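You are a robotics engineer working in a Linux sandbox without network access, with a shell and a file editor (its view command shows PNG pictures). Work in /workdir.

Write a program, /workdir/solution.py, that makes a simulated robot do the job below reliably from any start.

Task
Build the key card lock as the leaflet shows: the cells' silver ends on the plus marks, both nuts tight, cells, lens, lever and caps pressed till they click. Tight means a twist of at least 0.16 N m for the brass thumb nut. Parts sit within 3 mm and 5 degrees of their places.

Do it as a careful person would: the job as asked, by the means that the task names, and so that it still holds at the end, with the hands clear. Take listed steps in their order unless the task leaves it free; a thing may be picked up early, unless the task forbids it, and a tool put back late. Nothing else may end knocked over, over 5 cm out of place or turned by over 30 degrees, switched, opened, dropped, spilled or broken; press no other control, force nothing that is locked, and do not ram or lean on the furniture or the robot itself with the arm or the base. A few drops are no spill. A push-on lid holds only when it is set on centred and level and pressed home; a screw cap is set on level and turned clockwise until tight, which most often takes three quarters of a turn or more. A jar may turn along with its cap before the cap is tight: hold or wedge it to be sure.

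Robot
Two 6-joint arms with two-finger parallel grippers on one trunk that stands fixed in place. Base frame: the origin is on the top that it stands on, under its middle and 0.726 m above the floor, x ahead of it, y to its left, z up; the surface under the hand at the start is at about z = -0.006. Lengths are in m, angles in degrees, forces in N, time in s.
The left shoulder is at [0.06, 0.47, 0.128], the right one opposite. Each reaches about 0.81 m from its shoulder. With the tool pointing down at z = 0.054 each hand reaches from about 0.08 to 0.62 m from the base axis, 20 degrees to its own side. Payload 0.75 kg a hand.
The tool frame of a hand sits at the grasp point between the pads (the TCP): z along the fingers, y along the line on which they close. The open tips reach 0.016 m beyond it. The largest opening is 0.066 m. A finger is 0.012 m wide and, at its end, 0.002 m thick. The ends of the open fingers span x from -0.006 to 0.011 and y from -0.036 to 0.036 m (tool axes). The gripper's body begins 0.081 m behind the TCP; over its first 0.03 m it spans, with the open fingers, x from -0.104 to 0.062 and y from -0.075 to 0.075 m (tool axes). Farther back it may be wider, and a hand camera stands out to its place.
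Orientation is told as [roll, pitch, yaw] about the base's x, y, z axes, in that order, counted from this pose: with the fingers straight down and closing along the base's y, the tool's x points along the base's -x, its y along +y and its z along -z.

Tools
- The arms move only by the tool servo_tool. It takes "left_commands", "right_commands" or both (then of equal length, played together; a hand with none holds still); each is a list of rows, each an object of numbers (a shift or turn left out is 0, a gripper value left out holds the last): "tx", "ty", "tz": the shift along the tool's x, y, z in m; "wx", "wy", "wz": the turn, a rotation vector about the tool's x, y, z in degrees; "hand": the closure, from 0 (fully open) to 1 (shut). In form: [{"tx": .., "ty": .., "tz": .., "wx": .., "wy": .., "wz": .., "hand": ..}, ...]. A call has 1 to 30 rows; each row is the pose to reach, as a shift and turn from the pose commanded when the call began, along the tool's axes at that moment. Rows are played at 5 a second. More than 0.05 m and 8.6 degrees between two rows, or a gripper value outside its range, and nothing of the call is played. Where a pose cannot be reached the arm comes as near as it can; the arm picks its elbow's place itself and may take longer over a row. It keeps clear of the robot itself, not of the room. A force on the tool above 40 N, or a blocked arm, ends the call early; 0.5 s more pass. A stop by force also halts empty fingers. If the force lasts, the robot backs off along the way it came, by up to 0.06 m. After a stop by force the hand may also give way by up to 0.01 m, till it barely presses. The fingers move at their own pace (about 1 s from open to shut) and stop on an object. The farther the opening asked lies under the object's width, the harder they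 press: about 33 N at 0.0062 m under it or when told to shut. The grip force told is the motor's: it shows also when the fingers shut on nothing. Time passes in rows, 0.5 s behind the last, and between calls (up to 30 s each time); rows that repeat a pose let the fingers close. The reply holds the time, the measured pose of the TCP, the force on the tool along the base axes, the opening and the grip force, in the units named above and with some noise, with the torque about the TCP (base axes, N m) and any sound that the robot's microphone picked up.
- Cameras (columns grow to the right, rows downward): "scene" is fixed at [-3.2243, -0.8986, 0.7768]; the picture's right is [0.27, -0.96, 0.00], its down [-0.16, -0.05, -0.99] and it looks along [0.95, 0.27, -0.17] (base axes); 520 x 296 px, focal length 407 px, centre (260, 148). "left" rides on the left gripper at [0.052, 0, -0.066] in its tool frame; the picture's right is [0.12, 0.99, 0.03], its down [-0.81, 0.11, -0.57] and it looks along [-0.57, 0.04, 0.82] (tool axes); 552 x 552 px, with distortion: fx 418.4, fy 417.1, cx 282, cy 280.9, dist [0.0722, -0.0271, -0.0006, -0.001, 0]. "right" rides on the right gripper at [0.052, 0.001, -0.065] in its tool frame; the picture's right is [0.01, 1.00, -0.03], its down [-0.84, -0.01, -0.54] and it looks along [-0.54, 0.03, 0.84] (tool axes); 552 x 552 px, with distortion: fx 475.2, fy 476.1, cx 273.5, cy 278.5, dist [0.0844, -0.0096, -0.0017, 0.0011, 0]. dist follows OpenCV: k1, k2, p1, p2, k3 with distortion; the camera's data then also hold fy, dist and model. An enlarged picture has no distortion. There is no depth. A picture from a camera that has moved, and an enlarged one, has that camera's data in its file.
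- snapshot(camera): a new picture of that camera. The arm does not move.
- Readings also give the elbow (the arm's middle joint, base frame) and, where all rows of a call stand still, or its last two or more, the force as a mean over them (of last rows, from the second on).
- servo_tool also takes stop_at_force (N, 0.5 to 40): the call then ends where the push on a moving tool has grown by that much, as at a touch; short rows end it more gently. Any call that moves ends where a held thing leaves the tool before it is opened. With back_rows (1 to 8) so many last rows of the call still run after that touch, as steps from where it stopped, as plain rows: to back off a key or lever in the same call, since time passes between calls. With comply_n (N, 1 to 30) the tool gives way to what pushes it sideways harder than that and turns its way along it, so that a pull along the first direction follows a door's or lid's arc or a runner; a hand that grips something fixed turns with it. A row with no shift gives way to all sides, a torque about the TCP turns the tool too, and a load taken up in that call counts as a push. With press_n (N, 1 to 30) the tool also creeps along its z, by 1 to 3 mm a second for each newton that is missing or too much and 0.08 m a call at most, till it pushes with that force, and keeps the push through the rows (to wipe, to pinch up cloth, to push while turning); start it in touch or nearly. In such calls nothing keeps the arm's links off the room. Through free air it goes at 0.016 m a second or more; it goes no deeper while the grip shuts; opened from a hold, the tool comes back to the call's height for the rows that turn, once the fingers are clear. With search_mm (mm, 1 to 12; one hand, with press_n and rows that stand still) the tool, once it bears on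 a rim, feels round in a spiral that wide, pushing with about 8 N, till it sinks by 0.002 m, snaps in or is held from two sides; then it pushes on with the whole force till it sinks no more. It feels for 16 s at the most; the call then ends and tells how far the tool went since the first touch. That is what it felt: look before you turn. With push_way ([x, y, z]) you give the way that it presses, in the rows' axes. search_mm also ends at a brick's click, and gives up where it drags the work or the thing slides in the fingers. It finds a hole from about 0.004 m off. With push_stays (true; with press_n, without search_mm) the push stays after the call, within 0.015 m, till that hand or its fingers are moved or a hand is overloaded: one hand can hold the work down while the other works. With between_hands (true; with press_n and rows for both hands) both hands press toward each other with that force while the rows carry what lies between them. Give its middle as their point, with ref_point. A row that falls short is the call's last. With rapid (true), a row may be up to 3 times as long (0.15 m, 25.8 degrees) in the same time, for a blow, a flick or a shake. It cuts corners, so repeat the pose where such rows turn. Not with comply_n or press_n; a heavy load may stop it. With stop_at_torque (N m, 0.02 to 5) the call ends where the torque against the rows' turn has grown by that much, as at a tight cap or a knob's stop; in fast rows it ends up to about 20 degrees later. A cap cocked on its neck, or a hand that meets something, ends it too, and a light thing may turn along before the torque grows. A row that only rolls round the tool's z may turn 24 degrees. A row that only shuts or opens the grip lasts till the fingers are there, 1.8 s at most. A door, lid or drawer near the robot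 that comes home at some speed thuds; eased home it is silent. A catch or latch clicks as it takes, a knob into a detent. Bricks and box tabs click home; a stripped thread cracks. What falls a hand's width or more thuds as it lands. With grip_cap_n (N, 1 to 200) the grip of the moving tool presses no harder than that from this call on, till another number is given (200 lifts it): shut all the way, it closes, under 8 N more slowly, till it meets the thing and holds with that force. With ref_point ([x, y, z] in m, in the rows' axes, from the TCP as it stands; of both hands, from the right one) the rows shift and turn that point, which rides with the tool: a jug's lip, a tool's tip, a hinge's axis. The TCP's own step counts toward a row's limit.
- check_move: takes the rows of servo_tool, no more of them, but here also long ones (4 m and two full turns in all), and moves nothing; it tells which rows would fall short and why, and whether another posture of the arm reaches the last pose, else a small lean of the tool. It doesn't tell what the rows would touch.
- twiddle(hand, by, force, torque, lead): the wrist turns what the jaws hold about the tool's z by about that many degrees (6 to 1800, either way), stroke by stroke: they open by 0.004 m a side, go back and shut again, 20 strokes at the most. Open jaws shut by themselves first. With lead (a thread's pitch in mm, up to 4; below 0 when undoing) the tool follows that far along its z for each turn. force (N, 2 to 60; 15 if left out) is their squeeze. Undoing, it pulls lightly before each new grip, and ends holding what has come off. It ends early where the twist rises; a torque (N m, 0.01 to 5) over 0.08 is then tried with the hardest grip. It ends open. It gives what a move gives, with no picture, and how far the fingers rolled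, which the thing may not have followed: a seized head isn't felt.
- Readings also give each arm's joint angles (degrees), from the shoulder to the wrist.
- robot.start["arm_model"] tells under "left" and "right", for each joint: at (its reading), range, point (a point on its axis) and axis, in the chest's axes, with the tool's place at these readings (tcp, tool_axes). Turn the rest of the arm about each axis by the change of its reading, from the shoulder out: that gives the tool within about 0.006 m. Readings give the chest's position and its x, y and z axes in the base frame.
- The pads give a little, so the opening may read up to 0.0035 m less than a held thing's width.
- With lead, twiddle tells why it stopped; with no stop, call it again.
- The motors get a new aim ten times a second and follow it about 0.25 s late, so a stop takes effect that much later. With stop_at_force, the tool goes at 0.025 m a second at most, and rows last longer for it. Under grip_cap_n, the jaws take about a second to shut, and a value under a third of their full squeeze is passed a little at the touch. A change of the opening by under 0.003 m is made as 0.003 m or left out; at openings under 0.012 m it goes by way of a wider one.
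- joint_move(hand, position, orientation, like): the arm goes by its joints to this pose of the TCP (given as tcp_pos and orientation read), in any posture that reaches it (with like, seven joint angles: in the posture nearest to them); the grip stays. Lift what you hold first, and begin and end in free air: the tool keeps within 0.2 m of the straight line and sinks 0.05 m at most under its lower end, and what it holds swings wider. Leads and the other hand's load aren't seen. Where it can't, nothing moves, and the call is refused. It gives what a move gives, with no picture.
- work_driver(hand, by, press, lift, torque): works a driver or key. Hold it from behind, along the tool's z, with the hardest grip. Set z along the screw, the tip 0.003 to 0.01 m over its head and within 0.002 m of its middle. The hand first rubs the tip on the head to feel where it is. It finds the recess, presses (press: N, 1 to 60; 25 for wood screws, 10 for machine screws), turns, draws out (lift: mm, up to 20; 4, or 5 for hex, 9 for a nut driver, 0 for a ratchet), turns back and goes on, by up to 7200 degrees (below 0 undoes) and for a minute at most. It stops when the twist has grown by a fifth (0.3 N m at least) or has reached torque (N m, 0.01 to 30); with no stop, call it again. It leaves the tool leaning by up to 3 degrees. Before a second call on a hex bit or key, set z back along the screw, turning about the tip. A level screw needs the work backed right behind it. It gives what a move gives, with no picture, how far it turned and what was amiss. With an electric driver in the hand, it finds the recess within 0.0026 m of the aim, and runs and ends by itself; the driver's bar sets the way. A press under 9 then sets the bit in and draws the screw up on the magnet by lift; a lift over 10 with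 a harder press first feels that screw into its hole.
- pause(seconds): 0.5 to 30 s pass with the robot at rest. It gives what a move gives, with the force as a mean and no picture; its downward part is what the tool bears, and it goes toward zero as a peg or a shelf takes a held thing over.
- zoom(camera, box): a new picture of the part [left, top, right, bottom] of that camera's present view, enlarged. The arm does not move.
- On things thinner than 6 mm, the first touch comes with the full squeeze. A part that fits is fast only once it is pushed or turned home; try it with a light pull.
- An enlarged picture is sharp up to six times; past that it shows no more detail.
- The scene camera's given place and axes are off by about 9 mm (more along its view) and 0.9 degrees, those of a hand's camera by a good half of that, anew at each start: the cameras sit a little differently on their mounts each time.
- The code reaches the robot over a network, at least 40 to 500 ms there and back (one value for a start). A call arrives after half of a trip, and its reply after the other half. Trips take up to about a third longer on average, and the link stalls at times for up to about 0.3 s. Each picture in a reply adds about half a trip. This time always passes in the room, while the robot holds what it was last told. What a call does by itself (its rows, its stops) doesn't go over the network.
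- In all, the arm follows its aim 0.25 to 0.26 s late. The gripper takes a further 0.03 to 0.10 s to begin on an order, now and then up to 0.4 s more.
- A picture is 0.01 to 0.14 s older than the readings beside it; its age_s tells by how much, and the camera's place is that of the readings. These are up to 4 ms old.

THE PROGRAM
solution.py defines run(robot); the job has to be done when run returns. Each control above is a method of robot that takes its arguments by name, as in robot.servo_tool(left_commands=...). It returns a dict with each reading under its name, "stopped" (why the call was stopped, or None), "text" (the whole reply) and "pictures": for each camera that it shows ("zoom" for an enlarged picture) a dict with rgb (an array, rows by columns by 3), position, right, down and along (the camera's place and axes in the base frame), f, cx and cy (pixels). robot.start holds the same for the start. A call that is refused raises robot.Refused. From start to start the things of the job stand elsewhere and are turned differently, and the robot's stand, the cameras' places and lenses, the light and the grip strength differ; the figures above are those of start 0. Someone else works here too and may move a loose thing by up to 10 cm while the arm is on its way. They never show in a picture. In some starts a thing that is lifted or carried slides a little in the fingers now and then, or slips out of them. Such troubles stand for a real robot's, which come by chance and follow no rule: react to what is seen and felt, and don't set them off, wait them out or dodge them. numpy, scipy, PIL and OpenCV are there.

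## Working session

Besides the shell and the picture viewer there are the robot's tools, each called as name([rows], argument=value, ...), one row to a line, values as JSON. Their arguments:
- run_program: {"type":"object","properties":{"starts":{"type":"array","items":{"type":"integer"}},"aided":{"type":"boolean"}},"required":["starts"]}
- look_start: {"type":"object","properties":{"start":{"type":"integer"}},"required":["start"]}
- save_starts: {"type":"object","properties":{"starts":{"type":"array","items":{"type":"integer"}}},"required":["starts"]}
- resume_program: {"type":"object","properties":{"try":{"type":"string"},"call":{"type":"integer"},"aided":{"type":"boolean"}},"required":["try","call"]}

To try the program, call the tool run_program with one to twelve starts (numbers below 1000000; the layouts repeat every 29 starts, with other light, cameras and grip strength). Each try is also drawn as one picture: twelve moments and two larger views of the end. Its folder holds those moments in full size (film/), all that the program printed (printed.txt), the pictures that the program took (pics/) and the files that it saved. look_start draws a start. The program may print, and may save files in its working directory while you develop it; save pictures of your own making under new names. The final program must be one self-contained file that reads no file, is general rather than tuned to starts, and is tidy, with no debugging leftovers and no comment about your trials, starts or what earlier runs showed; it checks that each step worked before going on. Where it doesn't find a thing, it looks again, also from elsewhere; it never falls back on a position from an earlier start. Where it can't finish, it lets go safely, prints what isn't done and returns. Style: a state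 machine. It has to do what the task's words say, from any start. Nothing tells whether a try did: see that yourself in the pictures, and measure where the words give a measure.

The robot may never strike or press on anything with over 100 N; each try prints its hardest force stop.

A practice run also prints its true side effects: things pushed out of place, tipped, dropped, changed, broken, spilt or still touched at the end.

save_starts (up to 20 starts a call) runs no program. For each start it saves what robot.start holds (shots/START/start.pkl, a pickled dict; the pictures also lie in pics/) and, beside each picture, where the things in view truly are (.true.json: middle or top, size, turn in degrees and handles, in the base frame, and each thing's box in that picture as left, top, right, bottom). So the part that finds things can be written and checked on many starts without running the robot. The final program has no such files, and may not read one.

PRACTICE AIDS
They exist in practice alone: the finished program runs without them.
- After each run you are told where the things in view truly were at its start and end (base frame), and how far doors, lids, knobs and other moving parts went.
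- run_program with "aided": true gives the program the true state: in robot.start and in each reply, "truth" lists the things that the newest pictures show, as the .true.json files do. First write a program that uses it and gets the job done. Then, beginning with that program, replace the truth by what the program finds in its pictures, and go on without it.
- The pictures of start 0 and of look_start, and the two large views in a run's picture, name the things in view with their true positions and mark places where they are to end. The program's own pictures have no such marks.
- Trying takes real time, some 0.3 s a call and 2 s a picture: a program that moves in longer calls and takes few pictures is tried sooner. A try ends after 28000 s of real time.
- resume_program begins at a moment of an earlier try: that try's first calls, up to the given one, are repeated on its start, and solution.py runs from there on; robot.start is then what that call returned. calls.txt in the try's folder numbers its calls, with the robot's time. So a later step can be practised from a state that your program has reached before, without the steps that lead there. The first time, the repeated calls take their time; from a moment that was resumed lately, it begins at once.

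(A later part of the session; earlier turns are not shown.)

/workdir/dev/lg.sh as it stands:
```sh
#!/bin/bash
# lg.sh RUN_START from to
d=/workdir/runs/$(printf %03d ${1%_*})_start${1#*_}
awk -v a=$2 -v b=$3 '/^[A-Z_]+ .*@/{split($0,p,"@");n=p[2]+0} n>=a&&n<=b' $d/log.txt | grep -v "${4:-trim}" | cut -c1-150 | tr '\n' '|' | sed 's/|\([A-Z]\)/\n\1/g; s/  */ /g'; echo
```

```bash
cd /workdir; cat src/50_arm.py
```

```text
# ---------------------------------------------------------------- arms

DOWN = np.diag([-1.0, 1.0, -1.0])
UPPER_ARM, FOREARM, HAND = np.array([59.55, 0.0, 300.0]), 300.0, 199.74
FLANGE = np.array([[0.0, 0.0, 1.0], [0.0, 1.0, 0.0], [-1.0, 0.0, 0.0]])
JOINT_RANGE = np.array([[-172, -100, 6, -170, 8, -171], [172, 68, 174, 170, 123, 171]]) * DEG
WIDEST = 66.0
TIP, PAD = np.array([3.5, 0.0, 14.5]), np.array([2.5, 0.0, 10.0])
COMPLIANCE = np.array([0.42, 0.17, 0.2, 0.75, 0.4, 2.0]) * DEG
SHOULDER = np.eye(6)[1]
FOOT = np.array([(x, side * y, 52, radius) for x, y, radius in ((-19, 46, 68), (47, 29, 66)) for side in (-1, 1)])
SHORTFALLS = ("out of reach", "robot's body")


class Setback(Exception):
    """A step went otherwise than planned."""


def finger_shape(gap):
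    """The outlines of both fingers in the tool's frame."""
    s = Shape()
    for k in (-1, 1):
        y = k * gap / 2
        s.line((-0.5, y, 14.45), (8.3, y, 14.45)).line((-1.85, y + 0.1 * k, 13.45), (-15.8, y + 3.95 * k, -27.55))
        s.line((9.5, y, 13.45), (14.4, y + 15.5 * k, -15.55))
    return s


def finger_hull(gap, side):
    """The corners of one finger in the tool's frame."""
    corners = np.array([(-1.5, 0, 14.5), (9.4, 0, 14.5), (-22, 5.5, -46), (13, 5.5, -46), (19.5, 33, -46), (-22, 33, -46)])
    return (corners + (0, gap / 2, 0)) * (1, side, 1)


@functools.cache
def hand_balls(gap):
    """Balls (x, y, z, radius) in the tool's frame that fill the fingers, the gripper and its cameras."""
    balls = []
    for h in (0, 2.5, 5, 8, 12, 16, 21, 27, 34, 42, 52, 64, 78):
        for x in np.linspace(-1.5 - 0.4 * h, 9.4 + 0.2 * h, 4):
            for y in np.linspace(0, min(1.5 + 0.45 * h, 24), 2 + (h > 20)) + gap / 2:
                balls += [(x, side * y, 14.5 - h, 0.07 * h) for side in (-1, 1)]
    balls += [(x, y, -97, 21) for x in (-12, 12) for y in range(-64, 65, 16)]
    balls += [(52, 0, -70, 13), (48, 0, -95, 20), (-65, 0, -140, 24)]
    balls += [(x, y, -130, 27) for x in (-90, -108) for y in (-10, 10)]
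    return np.array(balls + [(0, 0, z, 45) for z in (-135, -170, -205)])


def as_balls(points, radius=0.0):
    return np.c_[points, np.broadcast_to(radius, len(points))]


def between(balls, others):
    return (norm(balls[:, None, :3] - others[:, :3], axis=2) - balls[:, 3:] - others[:, 3]).min()


def closure(gap):
    return float(np.clip(1 - gap / WIDEST, 0, 1))


def tool_pose(point, yaw, pitch=0.0, roll=0.0):
    return pose(rot(Z * yaw) @ rot(Y * pitch) @ rot(X * roll) @ DOWN, point)


class Arm:
    """One arm: its kinematics, what it was found to be off by, and motion against its joints' friction."""

    def __init__(self, robot, name):
        self.robot, self.name = robot, name
        self.side = 1 if name == "left" else -1
        start = robot.start
        self.shoulder = 1e3 * np.add(start["arm_model"][name]["point"][1], (0, 0, start["chest position"][2]))
        self.errors = np.zeros(17)
        self.given_mount = np.eye(4)
        self.take(start)
        self.aim = self.before = self.q
        self.sounds = ""
        self.shunned = []
        self.other = None
        picture = start["pictures"][name]
        axes = Rotation.from_matrix(np.transpose([picture[k] for k in ("right", "down", "along")])).as_matrix()
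        self.given_mount = inv(self.tool) @ pose(axes, 1e3 * np.array(picture["position"]))

    # Kinematics.

    def chain(self, q):
        """The tool's pose and the joints' axes and places, by the arm's drawing."""
        R, point, axes, points = np.eye(3), self.shoulder, [], []
        links = ((Z, 0 * X), (Y, UPPER_ARM), (Y, FOREARM * X), (X, 0 * X), (Y, 0 * X), (X, HAND * X))
        for angle, (axis, link) in zip(q - (0, 0, np.pi / 2, 0, 0, 0), links):
            axes.append(R @ axis)
            points.append(point)
            R = R @ rot(axis * angle)
            point = point + R @ link
        return pose(R @ FLANGE, point), np.array(axes), np.array(points)

    def solve(self, T):
        """The joint angles for a pose by the arm's drawing, or None beyond its reach."""
        wrist = T[:3, 3] - HAND * T[:3, 2] - self.shoulder
        far, upper = norm(wrist), norm(UPPER_ARM)
        if not 60 < far < upper + FOREARM:
            return None
        crank = np.arctan2(UPPER_ARM[0], UPPER_ARM[2])
        q0 = np.arctan2(wrist[1], wrist[0])
        q1 = (np.arctan2(norm(wrist[:2]), wrist[2]) - crank
              - np.arccos((upper ** 2 + far ** 2 - FOREARM ** 2) / (2 * upper * far)))
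        q2 = np.pi + crank - np.arccos((upper ** 2 + FOREARM ** 2 - far ** 2) / (2 * upper * FOREARM))
        M = (rot(Z * q0) @ rot(Y * (q1 + q2 - np.pi / 2))).T @ T[:3, :3] @ FLANGE.T
        return np.array([q0, q1, q2, np.arctan2(M[1, 0], -M[2, 0]), np.arccos(np.clip(M[0, 0], -1, 1)),
                         np.arctan2(M[0, 1], M[0, 2])])

    def loads(self, q):
        """The torque of the arm's weight on each joint, in N m."""
        T, axes, points = self.chain(q)
        masses = ((2, 0.8, 0.3 * points[1] + 0.7 * points[2]), (3, 0.7, (points[2] + points[3]) / 2),
                  (6, 0.9, points[3] + T[:3, :3] @ (-10, 0, 90)))
        torque = np.zeros(6)
        for joints, mass, centre in masses:
            lever = (centre - points)[:joints]
            torque[:joints] += 9.81e-3 * mass * (lever[:, 0] * axes[:joints, 1] - lever[:, 1] * axes[:joints, 0])
        return torque

    def deflection(self, q):
        """What the true joint angles exceed their readings by."""
        return DEG * (self.errors[:6] + np.r_[0, 0, 0, self.errors[15:], 0] * self.loads(q))

    def true_pose(self, q):
        return shift(*self.errors[12:15]) @ self.chain(q + self.deflection(q))[0]

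    def joints_for(self, T):
        """The readings at which the tool truly has this pose, or None where it cannot."""
        q = self.solve(shift(*-self.errors[12:15]) @ T)
        if q is None:
            return None
        q = q - self.deflection(q - DEG * self.errors[:6])
        return q if np.all((JOINT_RANGE[0] < q) & (q < JOINT_RANGE[1])) else None

    @property
    def mount(self):
        return self.given_mount @ step(self.errors[6:12] * spread(1, 1, 1, 1))

    @property
    def tool(self):
        return self.true_pose(self.q)

    @property
    def camera(self):
        return self.tool @ self.mount

    def gaze(self, point, distance, yaw, pitch=0.0, roll=0.0):
        """The tool's pose from which the camera has the point in its picture, just clear of the fingers."""
        T = tool_pose(point, yaw, pitch, roll)
        return T @ shift(*-apply(self.mount, (0, -0.12 * distance, distance)))

    def backed(self, tool, height):
        """The tool's pose on its way down to a grip. A rolled tool comes in along its fingers at the last,
        a leaning one keeps the grip in view, and close to the arm's foot it comes from outside."""
        sideways = tool[:3, 1] * tool[2, 1] * min(height, 18)
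        sideways += tool[:3, 2] * (1, 1, 0) * max(height - 22, 0) * (abs(tool[2, 0]) > 0.55)
        out = (tool[:3, 3] - self.shoulder) * (1, 1, 0)
        return shift(*height * Z - sideways + unit(out) * np.clip(160 - norm(out), 0, max(height - 30, 0))) @ tool

    def balls(self, q, gap):
        """Balls that fill the hand and the forearm at these readings."""
        T, _, points = self.chain(q + DEG * self.errors[:6])
        hand = hand_balls(round(gap))
        return np.r_[np.c_[apply(T, hand[:, :3]), hand[:, 3]], as_balls(np.linspace(points[2], points[3], 7), 40)]

    def upper_arm(self, q):
        elbow = self.chain(q)[2][2]
        return as_balls(np.linspace(self.shoulder - 0.1 * (elbow - self.shoulder), elbow, 12), np.linspace(62, 45, 12))

    def own_room(self, q, gap):
        """How far the hand keeps from where the robot does not let it go: its foot and upper arm."""
        hand = hand_balls(round(gap))
        hand = np.c_[apply(self.chain(q - self.lag(q, 0))[0], hand[:, :3]), hand[:, 3]]
        return min(between(hand, FOOT + (*self.shoulder[:2], 0, 0)), between(hand[-30:], self.upper_arm(q)) + 16)

    def sees_past(self, T, point):
        """Whether the camera, at this pose of the tool, sees past the upper arm to the point."""
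        balls, line = self.upper_arm(self.solve(T)), np.linspace((T @ self.mount)[:3, 3], point, 15)
        return bool(np.all(norm(line[:, None] - balls[:, :3], axis=2) > balls[:, 3] + 15))

    def levers(self, q, point):
        """How each joint shifts and turns a point of the tool."""
        T, axes, points = self.chain(q + DEG * self.errors[:6])
        return np.c_[np.cross(axes, apply(T, point) - points), axes]

    def bearing(self, point):
        return np.arctan2(point[1] - self.shoulder[1], point[0] - self.shoulder[0])

    # Readings and commands.

    def take(self, reply):
        """Notes a reply's readings; the joint angles and the tool's pose are blended, as each is rounded."""
        self.reply = reply
        self.gap = 1e3 * reply[f"{self.name}_finger_gap"]
        self.squeeze = reply[f"{self.name}_gripper_force"]
        self.force = np.array(reply[f"{self.name}_ft_force"])
        q = np.delete(reply[f"{self.name}_joint angles"], 2) * DEG * (-self.side, 1, 1, -self.side, 1, -self.side)
        T, axes, points = self.chain(q)
        R = Rotation.from_euler("xyz", reply[f"{self.name}_orientation"], degrees=True).as_matrix() @ DOWN
        J = np.c_[np.cross(axes, T[:3, 3] - points) / 0.2, axes / (0.05 * DEG)].T
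        miss = np.r_[(1e3 * np.array(reply[f"{self.name}_tcp_pos"]) - T[:3, 3]) / 0.2,
                     rotvec(R @ T[:3, :3].T) / (0.05 * DEG)]
        self.q = q + np.linalg.solve(J.T @ J + np.eye(6) / (0.04 * DEG) ** 2, J.T @ miss)
        return reply

    def settle(self, reply, aim, expected=None):
        """Notes the outcome of a motion, and tells whether the expected stop ended it."""
        self.before = self.q
        self.take(reply)
        self.sounds += str(reply.get("heard", ""))
        stop = reply["stopped"] or next((words for words in SHORTFALLS if words in reply["text"]), None)
        self.aim = self.q - 0.8 * self.lag(self.q, 0) if stop else aim
        if stop and not (expected and expected in stop):
            self.shunned += [aim] * ("left the tool" not in stop)
            raise Setback(f"the {self.name} arm stopped: {stop}")
        return bool(stop)

    def play(self, aims, gap=None):
        """Sends the motors through these joint angles, five a second."""
        path, last = [], self.aim
        for aim in aims:
            move = twist_of(inv(self.chain(last)[0]) @ self.chain(aim)[0])
            path += list(np.linspace(last, aim, 2 + int(max(norm(move[:3]) / 42, norm(move[3:]) / (7.5 * DEG))))[1:])
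            last = aim
        for start in range(0, len(path), 30):
            back, rows = inv(self.chain(self.aim)[0]), []
            for aim in path[start:start + 30]:
                move = twist_of(back @ self.chain(aim)[0]) / spread(1e3, 1e3, 1, 1)
                rows.append(dict(zip(("tx", "ty", "tz", "wx", "wy", "wz"), move.tolist())))
                if gap is not None:
                    rows[-1]["hand"] = closure(gap)
            self.settle(self.robot.servo_tool(**{f"{self.name}_commands": rows}), aim)

    def fingers(self, gap):
        self.play([self.aim] * 3, gap)

    def roll(self, angle, pace=23.9, torque=None):
        """Turns the last joint alone to this angle, by pace degrees a row; tells whether the torque stopped it."""
        by = (angle - self.aim[5]) / DEG
        rows = [{"wz": part} for part in np.linspace(0, by, 2 + int(abs(by) / pace))[1:].tolist()]
        stop = {"stop_at_torque": torque} if torque else {}
        reply = self.robot.servo_tool(**{f"{self.name}_commands": rows}, **stop)
        return self.settle(reply, np.r_[self.aim[:5], angle], "torque")

    def lag(self, q, way):
        """What the readings exceed the aim by, once the joints have moved in these directions (-1 to 1)."""
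        load = self.loads(q)
        sag = np.array([0, 0.17, 0.1, 0.34, 0.46, 0]) * load + 0.11 * SHOULDER
        friction = np.array([0.14, 0.64 + 0.07 * abs(load[1]), 0.46, 0.1, 0.27, 0.2])
        return DEG * (sag - np.clip(way, -1, 1) * friction)

    # Motions.

    def swing(self, q):
        """Goes by the joints to these readings, which also makes the motors' aim known."""
        aim = q - self.lag(q, (q - self.q) / (0.2 * DEG))
        T = self.chain(aim)[0]
        like = np.insert(aim / DEG * (-self.side, 1, 1, -self.side, 1, -self.side), 2, 0)
        angles = Rotation.from_matrix(T[:3, :3] @ DOWN).as_euler("xyz", degrees=True)
        try:
            reply = self.robot.joint_move(hand=self.name, position=(T[:3, 3] / 1e3).tolist(),
                                          orientation=angles.tolist(), like=like.tolist())
        except self.robot.Refused:
            self.shunned.append(q)
            raise
        self.settle(reply, aim)
        self.confirm(16)

    def ease(self, stops):
        """Goes gently through these readings."""
        path = [self.q]
        for q in stops:
            a, rows = path[-1], int(np.abs((q - path[-1]) / DEG / (3.5, 2, 3.5, 5, 5, 7)).max()) + 3
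            speed = np.minimum(np.minimum(np.arange(rows) + 1, rows - np.arange(rows)), 3)
            path += list(a + np.outer(np.cumsum(speed) / speed.sum(), q - a))
        self.follow(path)
        self.confirm(16)

    def confirm(self, tolerance):
        """Makes sure that nothing but friction keeps the tool from its aim."""
        q = np.clip(self.q, *(self.aim + self.lag(self.q, way) for way in (1, -1)))
        note("   off", norm((self.true_pose(q) - self.tool)[:3, 3]), norm(self.force))
        if norm((self.true_pose(q) - self.tool)[:3, 3]) > tolerance:
            self.shunned.append(q)
            raise Setback(f"something is in the {self.name} arm's way")

    def reach(self, T):
        q = self.joints_for(T)
        if q is None:
            raise Setback(f"a pose is beyond the {self.name} arm's reach")
        return q

    def glide(self, *poses, pace=12.0):
        """Moves the tool along straight lines through the poses, by about pace mm a row."""
        path, last = [self.q], self.tool
        for T in poses:
            move = twist_of(inv(last) @ T)
            count = 2 + int(max(norm(move[:3]), 150 * norm(move[3:])) / pace)
            path += [self.reach(last @ step(move * np.sin(a) ** 2)) for a in np.linspace(0, np.pi / 2, count + 1)[1:]]
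            last = T
        self.follow(path)

    def follow(self, path):
        """Goes through these readings, a row for each, aiming off for sag and friction."""
        ways = [(path[min(k + 1, len(path) - 1)] - path[max(k - 3, 0)]) / (0.2 * DEG) for k in range(1, len(path))]
        self.play([q - self.lag(q, way) for q, way in zip(path[1:], ways)])

    def rise(self, height):
        """Lifts the tool straight up, as far as the arm reaches."""
        for part in (1, 0.75, 0.5, 0.25):
            T = shift(z=part * height) @ self.tool
            q = self.joints_for(T)
            if q is not None and q[2] > 17 * DEG:
                return self.glide(T)

    def heave(self, weight):
        """Lifts a stretched arm by the shoulder alone, so that a load too heavy for it shows before the elbow bends."""
        if self.loads(self.q)[1] + 0.55 * weight > 9.8:
            self.ease([self.q - 5 * DEG * SHOULDER])

    def landing(self, point, height):
        """The readings at which a point of the tool gets to this height by the shoulder alone."""
        q = self.q
        for _ in range(2):
            q = q + SHOULDER * (height - apply(self.true_pose(q), point)[2]) / self.levers(q, point)[1, 2]
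        return q

    def trim(self, T, point, tolerance=0.35, yaw_tolerance=0.5 * DEG, tries=5):
        """Sets the wrist so that the shoulder alone will bring a point of the tool to where it is at the pose T.

        The joints stick, so each one that is off is shaken into place with a fading swing."""
        goal, bias = apply(T, point), np.zeros(6)
        for _ in range(tries):
            q = self.landing(point, goal[2])
            there = self.true_pose(q)
            miss = np.r_[(goal - apply(there, point))[:2], rotvec(T @ inv(there))[2]]
            change = np.r_[0, 0, 0, np.linalg.solve(self.levers(q, point)[3:, [0, 1, 5]].T, miss)]
            off = np.abs(change) > np.r_[np.full(5, tolerance / HAND), yaw_tolerance]
            note("   trim", miss / (1, 1, DEG))
            if not off.any():
                return
            q = self.q + change * off
            aim = q - self.lag(q, 0) + bias * off
            self.play([aim + off * k * DEG for k in (1.1, -0.9, 0.7, -0.55, 0.4, -0.2, 0)])
            bias += 0.5 * off * (q - self.q)

    def land(self, point, height, force=0.0):
        """Lowers a point of the tool by the shoulder alone, while friction keeps the other joints in place."""
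        q = self.landing(point, height)
        aim = q - self.lag(q, 1) - COMPLIANCE * self.levers(q, point)[:, 2] * force / 1e3
        self.play(np.linspace(self.aim, np.where(SHOULDER, aim, self.aim), 5)[1:])

    def approach(self, T, point, exactly):
        """Brings a point of the tool down to where it is at the pose T."""
        goal = apply(T, point)
        self.glide(shift(z=0.5) @ T, pace=5)
        self.confirm(8)
        miss = apply(self.tool, point) - goal
        note("  glided", miss)
        if norm(miss[:2]) > (0.7 if exactly else 2.0):
            self.trim(shift(z=miss[2]) @ T, point, 0.5 if exactly else 1.0, 2 * DEG, 3)
        if apply(self.tool, point)[2] > goal[2] + 2:
            self.land(point, goal[2] + 0.5)
        note("  landed", apply(self.tool, point) - goal)

    def bear(self, T, point, force, shake=()):
        """Goes to the pose T and pushes straight down at a point of the tool, then shakes the joints by these angles."""
        q = self.reach(T)
        torque = -self.levers(q, point)[:, 2] * force / 1e3
        aim = q + COMPLIANCE * torque - self.lag(q, (q - self.q) / (0.3 * DEG) + torque)
        self.play([*np.linspace(self.aim, aim, 4)[1:], *(aim + angles for angles in shake), aim])

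    def relax(self):
        self.play(np.linspace(self.aim, self.q - self.lag(self.q, -0.4 * SHOULDER), 4)[1:])

    # The camera.

    def look(self):
        """A new picture, with the fingers and arms masked and the camera's true pose attached."""
        view = View(self.robot.snapshot(camera=self.name)["pictures"][self.name])
        view.q, view.gap = self.q, self.gap
        other = self.other
        view.limbs = np.r_[self.upper_arm(self.q), other.upper_arm(other.q), other.balls(other.q, other.gap)]
        self.register(view)
        return view

    def register(self, view, margin=5):
        view.camera = self.true_pose(view.q) @ self.mount
        view.blocked[:] = 0
        view._responses.clear()
        for side in (-1, 1):
            hull = finger_hull(view.gap, side)
            points = apply(inv(self.mount), np.linspace(hull[[0, 1, 1, 0]], hull[2:], 8).reshape(-1, 3))
            outline = cv2.convexHull(np.clip(view.project(points), -5e3, 5e3).astype(np.int32))
            cv2.fillConvexPoly(view.blocked, outline, 1)
            cv2.polylines(view.blocked, [outline], True, 1, 2 * margin)
        for centre, radius in zip(apply(inv(view.camera), view.limbs[:, :3]), view.limbs[:, 3] + 3):
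            if centre[2] > max(radius, 0.82 * norm(centre[:2])):
                cv2.circle(view.blocked, view.project(centre).astype(int).tolist(),
                           int(radius * view.focal[0] / centre[2]), 1, -1)
```

```bash
cd /workdir/dev; ./lg.sh 46_141 40 95 "trim\|  #" | cut -c1-1500; cat calls.py; python calls.py 46_141 47 95 0 | cut -c1-220
```

```text
SURVEY @47 t=88|leaflet 0.70 [442.52 -118.3 1.16]| route 0 7| off 1.78 6.33| route 0 7| off 1.32 3.09| route 0 7| off 0.42 5.63| route 0 7| off 1.46 4.52| route 0 7| off 0.78 3.97| route 0 7| off 0.59 3.82| route 0 4.00| off 1.44 7.16| route 0 7| off 0.30 4.39| route 0 7| off 0.62 3.15| route 0 7| off 0.18 3.18| route 0 7| off 0.79 2.33| route 0 7| off 0.22 1.32| route 0 7| off 0.83 6.77| route 0 7| off 1.17 3.86| route 0 7| off 1.32 5.52| route 0 7| off 1.20 7.26| route 0 7| off 0.61 3.96| route 0 7| off 0.88 7.81| route 0 7| off 0.68 6.07| route 0 7| off 0.89 4.17| route 0 7| off 0.05 3.70| route 0 7| off 0.53 2.97| route 0 4.00
SETBACK the left arm stopped: stopped (left hand): the arm was blocked (upper arm on something outside); the commanded pose is now the measured one 
RECOVER @93 t=155
SURVEY @93 t=155|leaflet 0.70 [442.52 -118.3 1.16]| route 0 7| off 0.67 3.22| route 0 7| off 0.20 5.93| route 0 7| off 1.06 4.08| route 0 7| off 0.61 4.88| route 0 7| off 1.63 5.73| route 0 7| off 0.99 3.49| route 0 7| off 2.00 4.25| route 0 4.00| off 0.76 6.36| route 0 7| off 0.17 3.89| route 0 7| off 0.64 2.85| route 0 7| off 0.59 2.39| route 0 7| off 0.55 2.66| route 0 7| off 0.72 2.82| route 0 7| off 0.47 6.91| route 0 7| off 1.47 4.47| route 0 7| off 0.18 5.14| route 0 7| off 1.27 7.48| route 0 7| off 0.74 3.20| route 0 7| off 0.73 7.48| route 0 7| off 1.06 6.84| route 0 7| off 1.18 4.38| route 0 7| off 0.68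 3.79| route 0 7| off 0.52 3.91| route 0 7| off 0.41 3.31|leaflet 0.55 [440.92 -119.68 0.64]|cover [0.08 0.11 0.42 0.42 0.42 0.42 0.42 0.46 0.46 0.46 0.46 0.46 0.51 0.51 0.51 0.51 0.54 0.54 0.54 0.55 0.55 0.67 0.67 0.67 0.67 0.67 0.73 0.73 0.7|
from lib import *
a,lo,hi=sys.argv[1],int(sys.argv[2]),int(sys.argv[3])
for n,name,k,x in stream(rundir(a)+'/rec.pkl'):
    if lo<=n<=hi:
        h=k.get('hand') or k.get('camera') or list(k)[0][:-9]
        arg=(np.round(np.array(k['position'])*1e3),np.round(k['orientation']),np.round(k['like'])) if name=='joint_move' else len(k.get(h+'_commands',[]))
        if isinstance(x,str): print(n,name,h,*(arg if name=='joint_move' else [arg]),x); continue
        if name in('snapshot','pause'): print(n,name); continue
        print(n,name[:5],h,*(arg if name=='joint_move' else [arg]),'t',x['clock'],'q',x[h+'_joint angles'],'p',np.round(np.array(x[h+'_tcp_pos'])*1e3),'F',x[h+'_ft_force'],x[h+'_ft_torque'],x[h+'_finger_gap'],(x['stopped'] or '')[:60],x.get('heard',''))
        if len(sys.argv)>4: print(x['text'][:int(sys.argv[4])])
47 snapshot
48 servo right 3 t 91.0 q [27.3, -10.2, 0.0, 106.1, -1.9, 84.4, 26.1] p [ 332. -337.  204.] F [1.6, 0.9, -1.1] [-0.01, 0.02, 0.0] 0.066  

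49 joint right [ 208. -198.  429.] [ -1. -16.  23.] [ 70.  -4.   0.  55. -14. 118.  39.] t 93.1 q [69.4, -4.1, 0.0, 56.0, -14.2, 117.8, 38.9] p [ 208. -198.  424.] F [-0.9, -3.0, -5.5] [0.07, -0.05, 0.04] 0.066  

50 snapshot
51 joint right [  54. -238.  273.] [-2.  9. 96.] [ 93. -18.   0. 101.  -2. 106.  -3.] t 95.9 q [92.8, -16.3, 0.0, 100.2, -2.2, 106.5, -2.8] p [  56. -235.  268.] F [-0.2, 2.5, 1.8] [-0.08, -0.04, 0.0] 0.066  

52 snapshot
53 joint right [131. -86. 271.] [-2. 10. 82.] [ 81.  14.   0.  64.  -2. 112.  -2.] t 98.5 q [80.8, 14.3, 0.0, 64.5, -2.2, 111.9, -2.3] p [130. -87. 266.] F [-1.1, -4.5, -3.2] [0.1, -0.01, 0.03] 0.066  

54 snapshot
55 joint right [ 318. -158.  266.] [-2. -2. 54.] [51.  8.  0. 72. -2. 98. -3.] t 100.8 q [51.6, 10.4, 0.0, 71.9, -1.9, 98.1, -2.5] p [ 319. -154.  253.] F [2.3, 3.5, 1.7] [-0.09, 0.06, 0.0] 0.066  

56 snapshot
57 joint right [ 241. -290.  274.] [-2.  9. 49.] [ 46. -13.   0.  96.  -2. 106.  -3.] t 103.2 q [46.7, -11.9, 0.0, 96.0, -2.1, 106.0, -2.8] p [ 244. -286.  268.] F [2.6, 2.4, 1.8] [0.11, -0.06, 0.0] 0.066  

58 snapshot
59 joint right [ 436. -315.  256.] [-2. -1. 25.] [23.  9.  0. 73. -2. 97. -2.] t 105.5 q [23.5, 9.4, 0.0, 73.7, -1.8, 97.6, -2.4] p [ 432. -315.  250.] F [-3.2, -1.2, -1.7] [-0.07, 0.1, 0.0] 0.066  

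60 snapshot
61 joint right [ 495. -464.  272.] [-2. 10.  3.] [  2.  26.   0.  45.  -2. 118.  -2.] t 108.0 q [1.9, 25.8, 0.0, 46.9, -2.3, 117.8, -2.5] p [ 494. -463.  265.] F [-6.2, -0.8, -3.5] [0.03, -0.06, 0.01] 0.066  

62 snapshot
63 joint right [ 311. -552.  274.] [ -2.   9. -14.] [-17. -12.   0.  95.  -2. 106.  -3.] t 110.8 q [-16.5, -10.5, 0.0, 94.6, -2.2, 106.1, -2.8] p [ 314. -553.  268.] F [3.9, 0.3, 2.0] [-0.01, 0.07, -0.01] 0.066  

64 snapshot
65 joint right [ 101. -550.  269.] [ -2.  10. -54.] [-58. -44.   0. 118.  -3. 115.  -4.] t 113.5 q [-57.3, -42.9, 0.0, 118.2, -2.4, 115.2, -4.3] p [ 104. -552.  268.] F [0.9, -1.7, 2.5] [-0.08, -0.05, -0.04] 0.066  

66 snapshot
67 joint right [ 244. -428.  270.] [-2. 10. 18.] [ 15. -25.   0. 107.  -2. 108.  -3.] t 116.8 q [15.1, -25.5, 0.0, 108.1, -2.3, 108.1, -3.1] p [ 241. -429.  267.] F [-1.9, -1.1, -2.3] [0.02, 0.03, 0.02] 0.066  

68 snapshot
69 joint right [ 110. -388.  269.] [-2. 10. 66.] [ 63. -43.   0. 118.  -2. 115.  -4.] t 119.6 q [62.6, -41.8, 0.0, 117.6, -2.3, 114.6, -4.0] p [ 112. -385.  269.] F [0.9, 0.8, 2.0] [0.08, -0.02, 0.02] 0.066  

70 snapshot
71 joint right [ 252. -446.  230.] [-2.  0.  1.] [  9. -31.   0. 119.  -2.  93.   7.] t 122.4 q [9.0, -31.2, 0.0, 118.4, -1.8, 93.7, 7.0] p [ 251. -446.  230.] F [0.2, -0.1, 1.3] [-0.02, 0.08, 0.01] 0.066  

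72 servo left 3 t 124.2 q [8.8, -32.5, 0.0, 118.8, 2.6, 92.0, 11.0] p [251. 431. 233.] F [2.9, -0.7, 2.2] [0.06, 0.01, 0.0] 0.066  

73 joint left [251. 117. 421.] [ -3. -17. -46.] [ 62.  13.   0.  35.  -2. 116.  15.] t 127.0 q [62.1, 12.7, 0.0, 35.3, -1.6, 116.0, 14.9] p [253. 117. 416.] F [-2.0, 3.4, -5.5] [-0.07, -0.03, 0.02] 0.066  

74 snapshot
75 joint left [ 29. 246. 267.] [ -2.   7. -92.] [ 95. -20.   0. 104.   3. 103.   4.] t 130.2 q [95.1, -18.9, 0.0, 103.3, 2.8, 103.6, 4.2] p [ 30. 242. 263.] F [0.5, -3.6, 1.3] [0.0, -0.03, 0.0] 0.066  

76 snapshot
77 joint left [107.  88. 268.] [ -2.   8. -79.] [ 82.  11.   0.  68.   3. 108.   3.] t 132.6 q [82.0, 11.2, 0.0, 69.3, 2.5, 107.9, 3.5] p [105.  89. 263.] F [-1.3, 4.8, -2.4] [-0.09, 0.03, 0.03] 0.066  

78 snapshot
79 joint left [327. 110. 270.] [ -2.   8. -50.] [ 52.  28.   0.  43.   3. 117.   4.] t 135.0 q [52.6, 27.4, 0.0, 44.2, 2.7, 116.4, 3.4] p [326. 109. 264.] F [-3.2, 5.3, -3.8] [-0.07, -0.03, 0.01] 0.066  

80 snapshot
81 joint left [219. 276. 269.] [ -2.   7. -45.] [ 48. -16.   0.  99.   3. 103.   4.] t 138.0 q [48.6, -14.4, 0.0, 99.1, 2.8, 103.1, 4.3] p [221. 273. 263.] F [1.8, -2.9, 2.0] [0.03, 0.03, 0.01] 0.066  

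82 snapshot
83 joint left [460. 280. 270.] [ -2.   7. -22.] [ 24.  26.   0.  45.   3. 116.   3.] t 140.9 q [24.5, 26.0, 0.0, 46.5, 2.7, 115.8, 3.3] p [459. 279. 264.] F [-6.7, 2.3, -3.3] [-0.01, -0.04, 0.02] 0.066  

84 snapshot
85 joint left [483. 442. 282.] [-2.  6.  0.] [  3.  20.   0.  53.   3. 113.   4.] t 143.2 q [2.8, 22.1, 0.0, 52.7, 2.6, 113.2, 3.4] p [489. 441. 264.] F [5.6, -0.4, 2.3] [-0.01, 0.06, -0.01] 0.066  

86 snapshot
87 joint left [312. 526. 269.] [-2.  7. 18.] [-15. -15.   0.  98.   3. 103.   4.] t 145.8 q [-14.6, -12.8, 0.0, 97.7, 2.8, 103.2, 4.1] p [316. 527. 263.] F [3.9, 0.5, 1.4] [0.02, 0.05, 0.0] 0.066  

88 snapshot
89 joint left [212. 491. 247.] [ -2.   3. 118.] [-11. -41.   0. 121.   2.  97. 108.] t 149.0 q [-11.0, -40.3, 0.0, 120.8, 2.5, 97.6, 107.1] p [213. 491. 245.] F [2.1, 2.0, 2.3] [-0.05, 0.07, -0.01] 0.066  

90 snapshot
91 joint left [229. 404. 264.] [ -2.   8. -14.] [ 18. -28.   0. 110.   3. 106.   5.] t 152.2 q [17.8, -28.3, 0.0, 111.0, 3.0, 105.6, 4.6] p [227. 406. 261.] F [-0.6, 1.3, -2.6] [-0.03, -0.06, 0.01] 0.066  

92 snapshot
93 joint left [ 84. 381. 262.] [ -2.   8. -63.] [ 68. -45.   0. 120.   3. 113.   7.] t 155.3 q [66.0, -43.8, 0.0, 119.8, 3.1, 112.7, 6.3] p [ 90. 378. 261.] F [-0.2, -0.1, 0.9] [0.08, 0.02, -0.02] 0.066 stopped (left han

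94 joint left [257. 434. 235.] [-3. -2.  3.] [  8. -32.   0. 118.   2.  91.  11.] t 158.3 q [8.4, -32.1, 0.0, 118.7, 2.4, 91.9, 11.5] p [252. 433. 232.] F [-2.7, -0.7, -1.6] [-0.01, 0.07, -0.01] 0.066  

95 servo right 3 t 159.8 q [8.8, -31.1, 0.0, 118.4, -1.7, 93.6, 7.0] p [ 251. -446.  230.] F [0.1, -0.6, 0.4] [0.03, 0.06, 0.01] 0.066  
```

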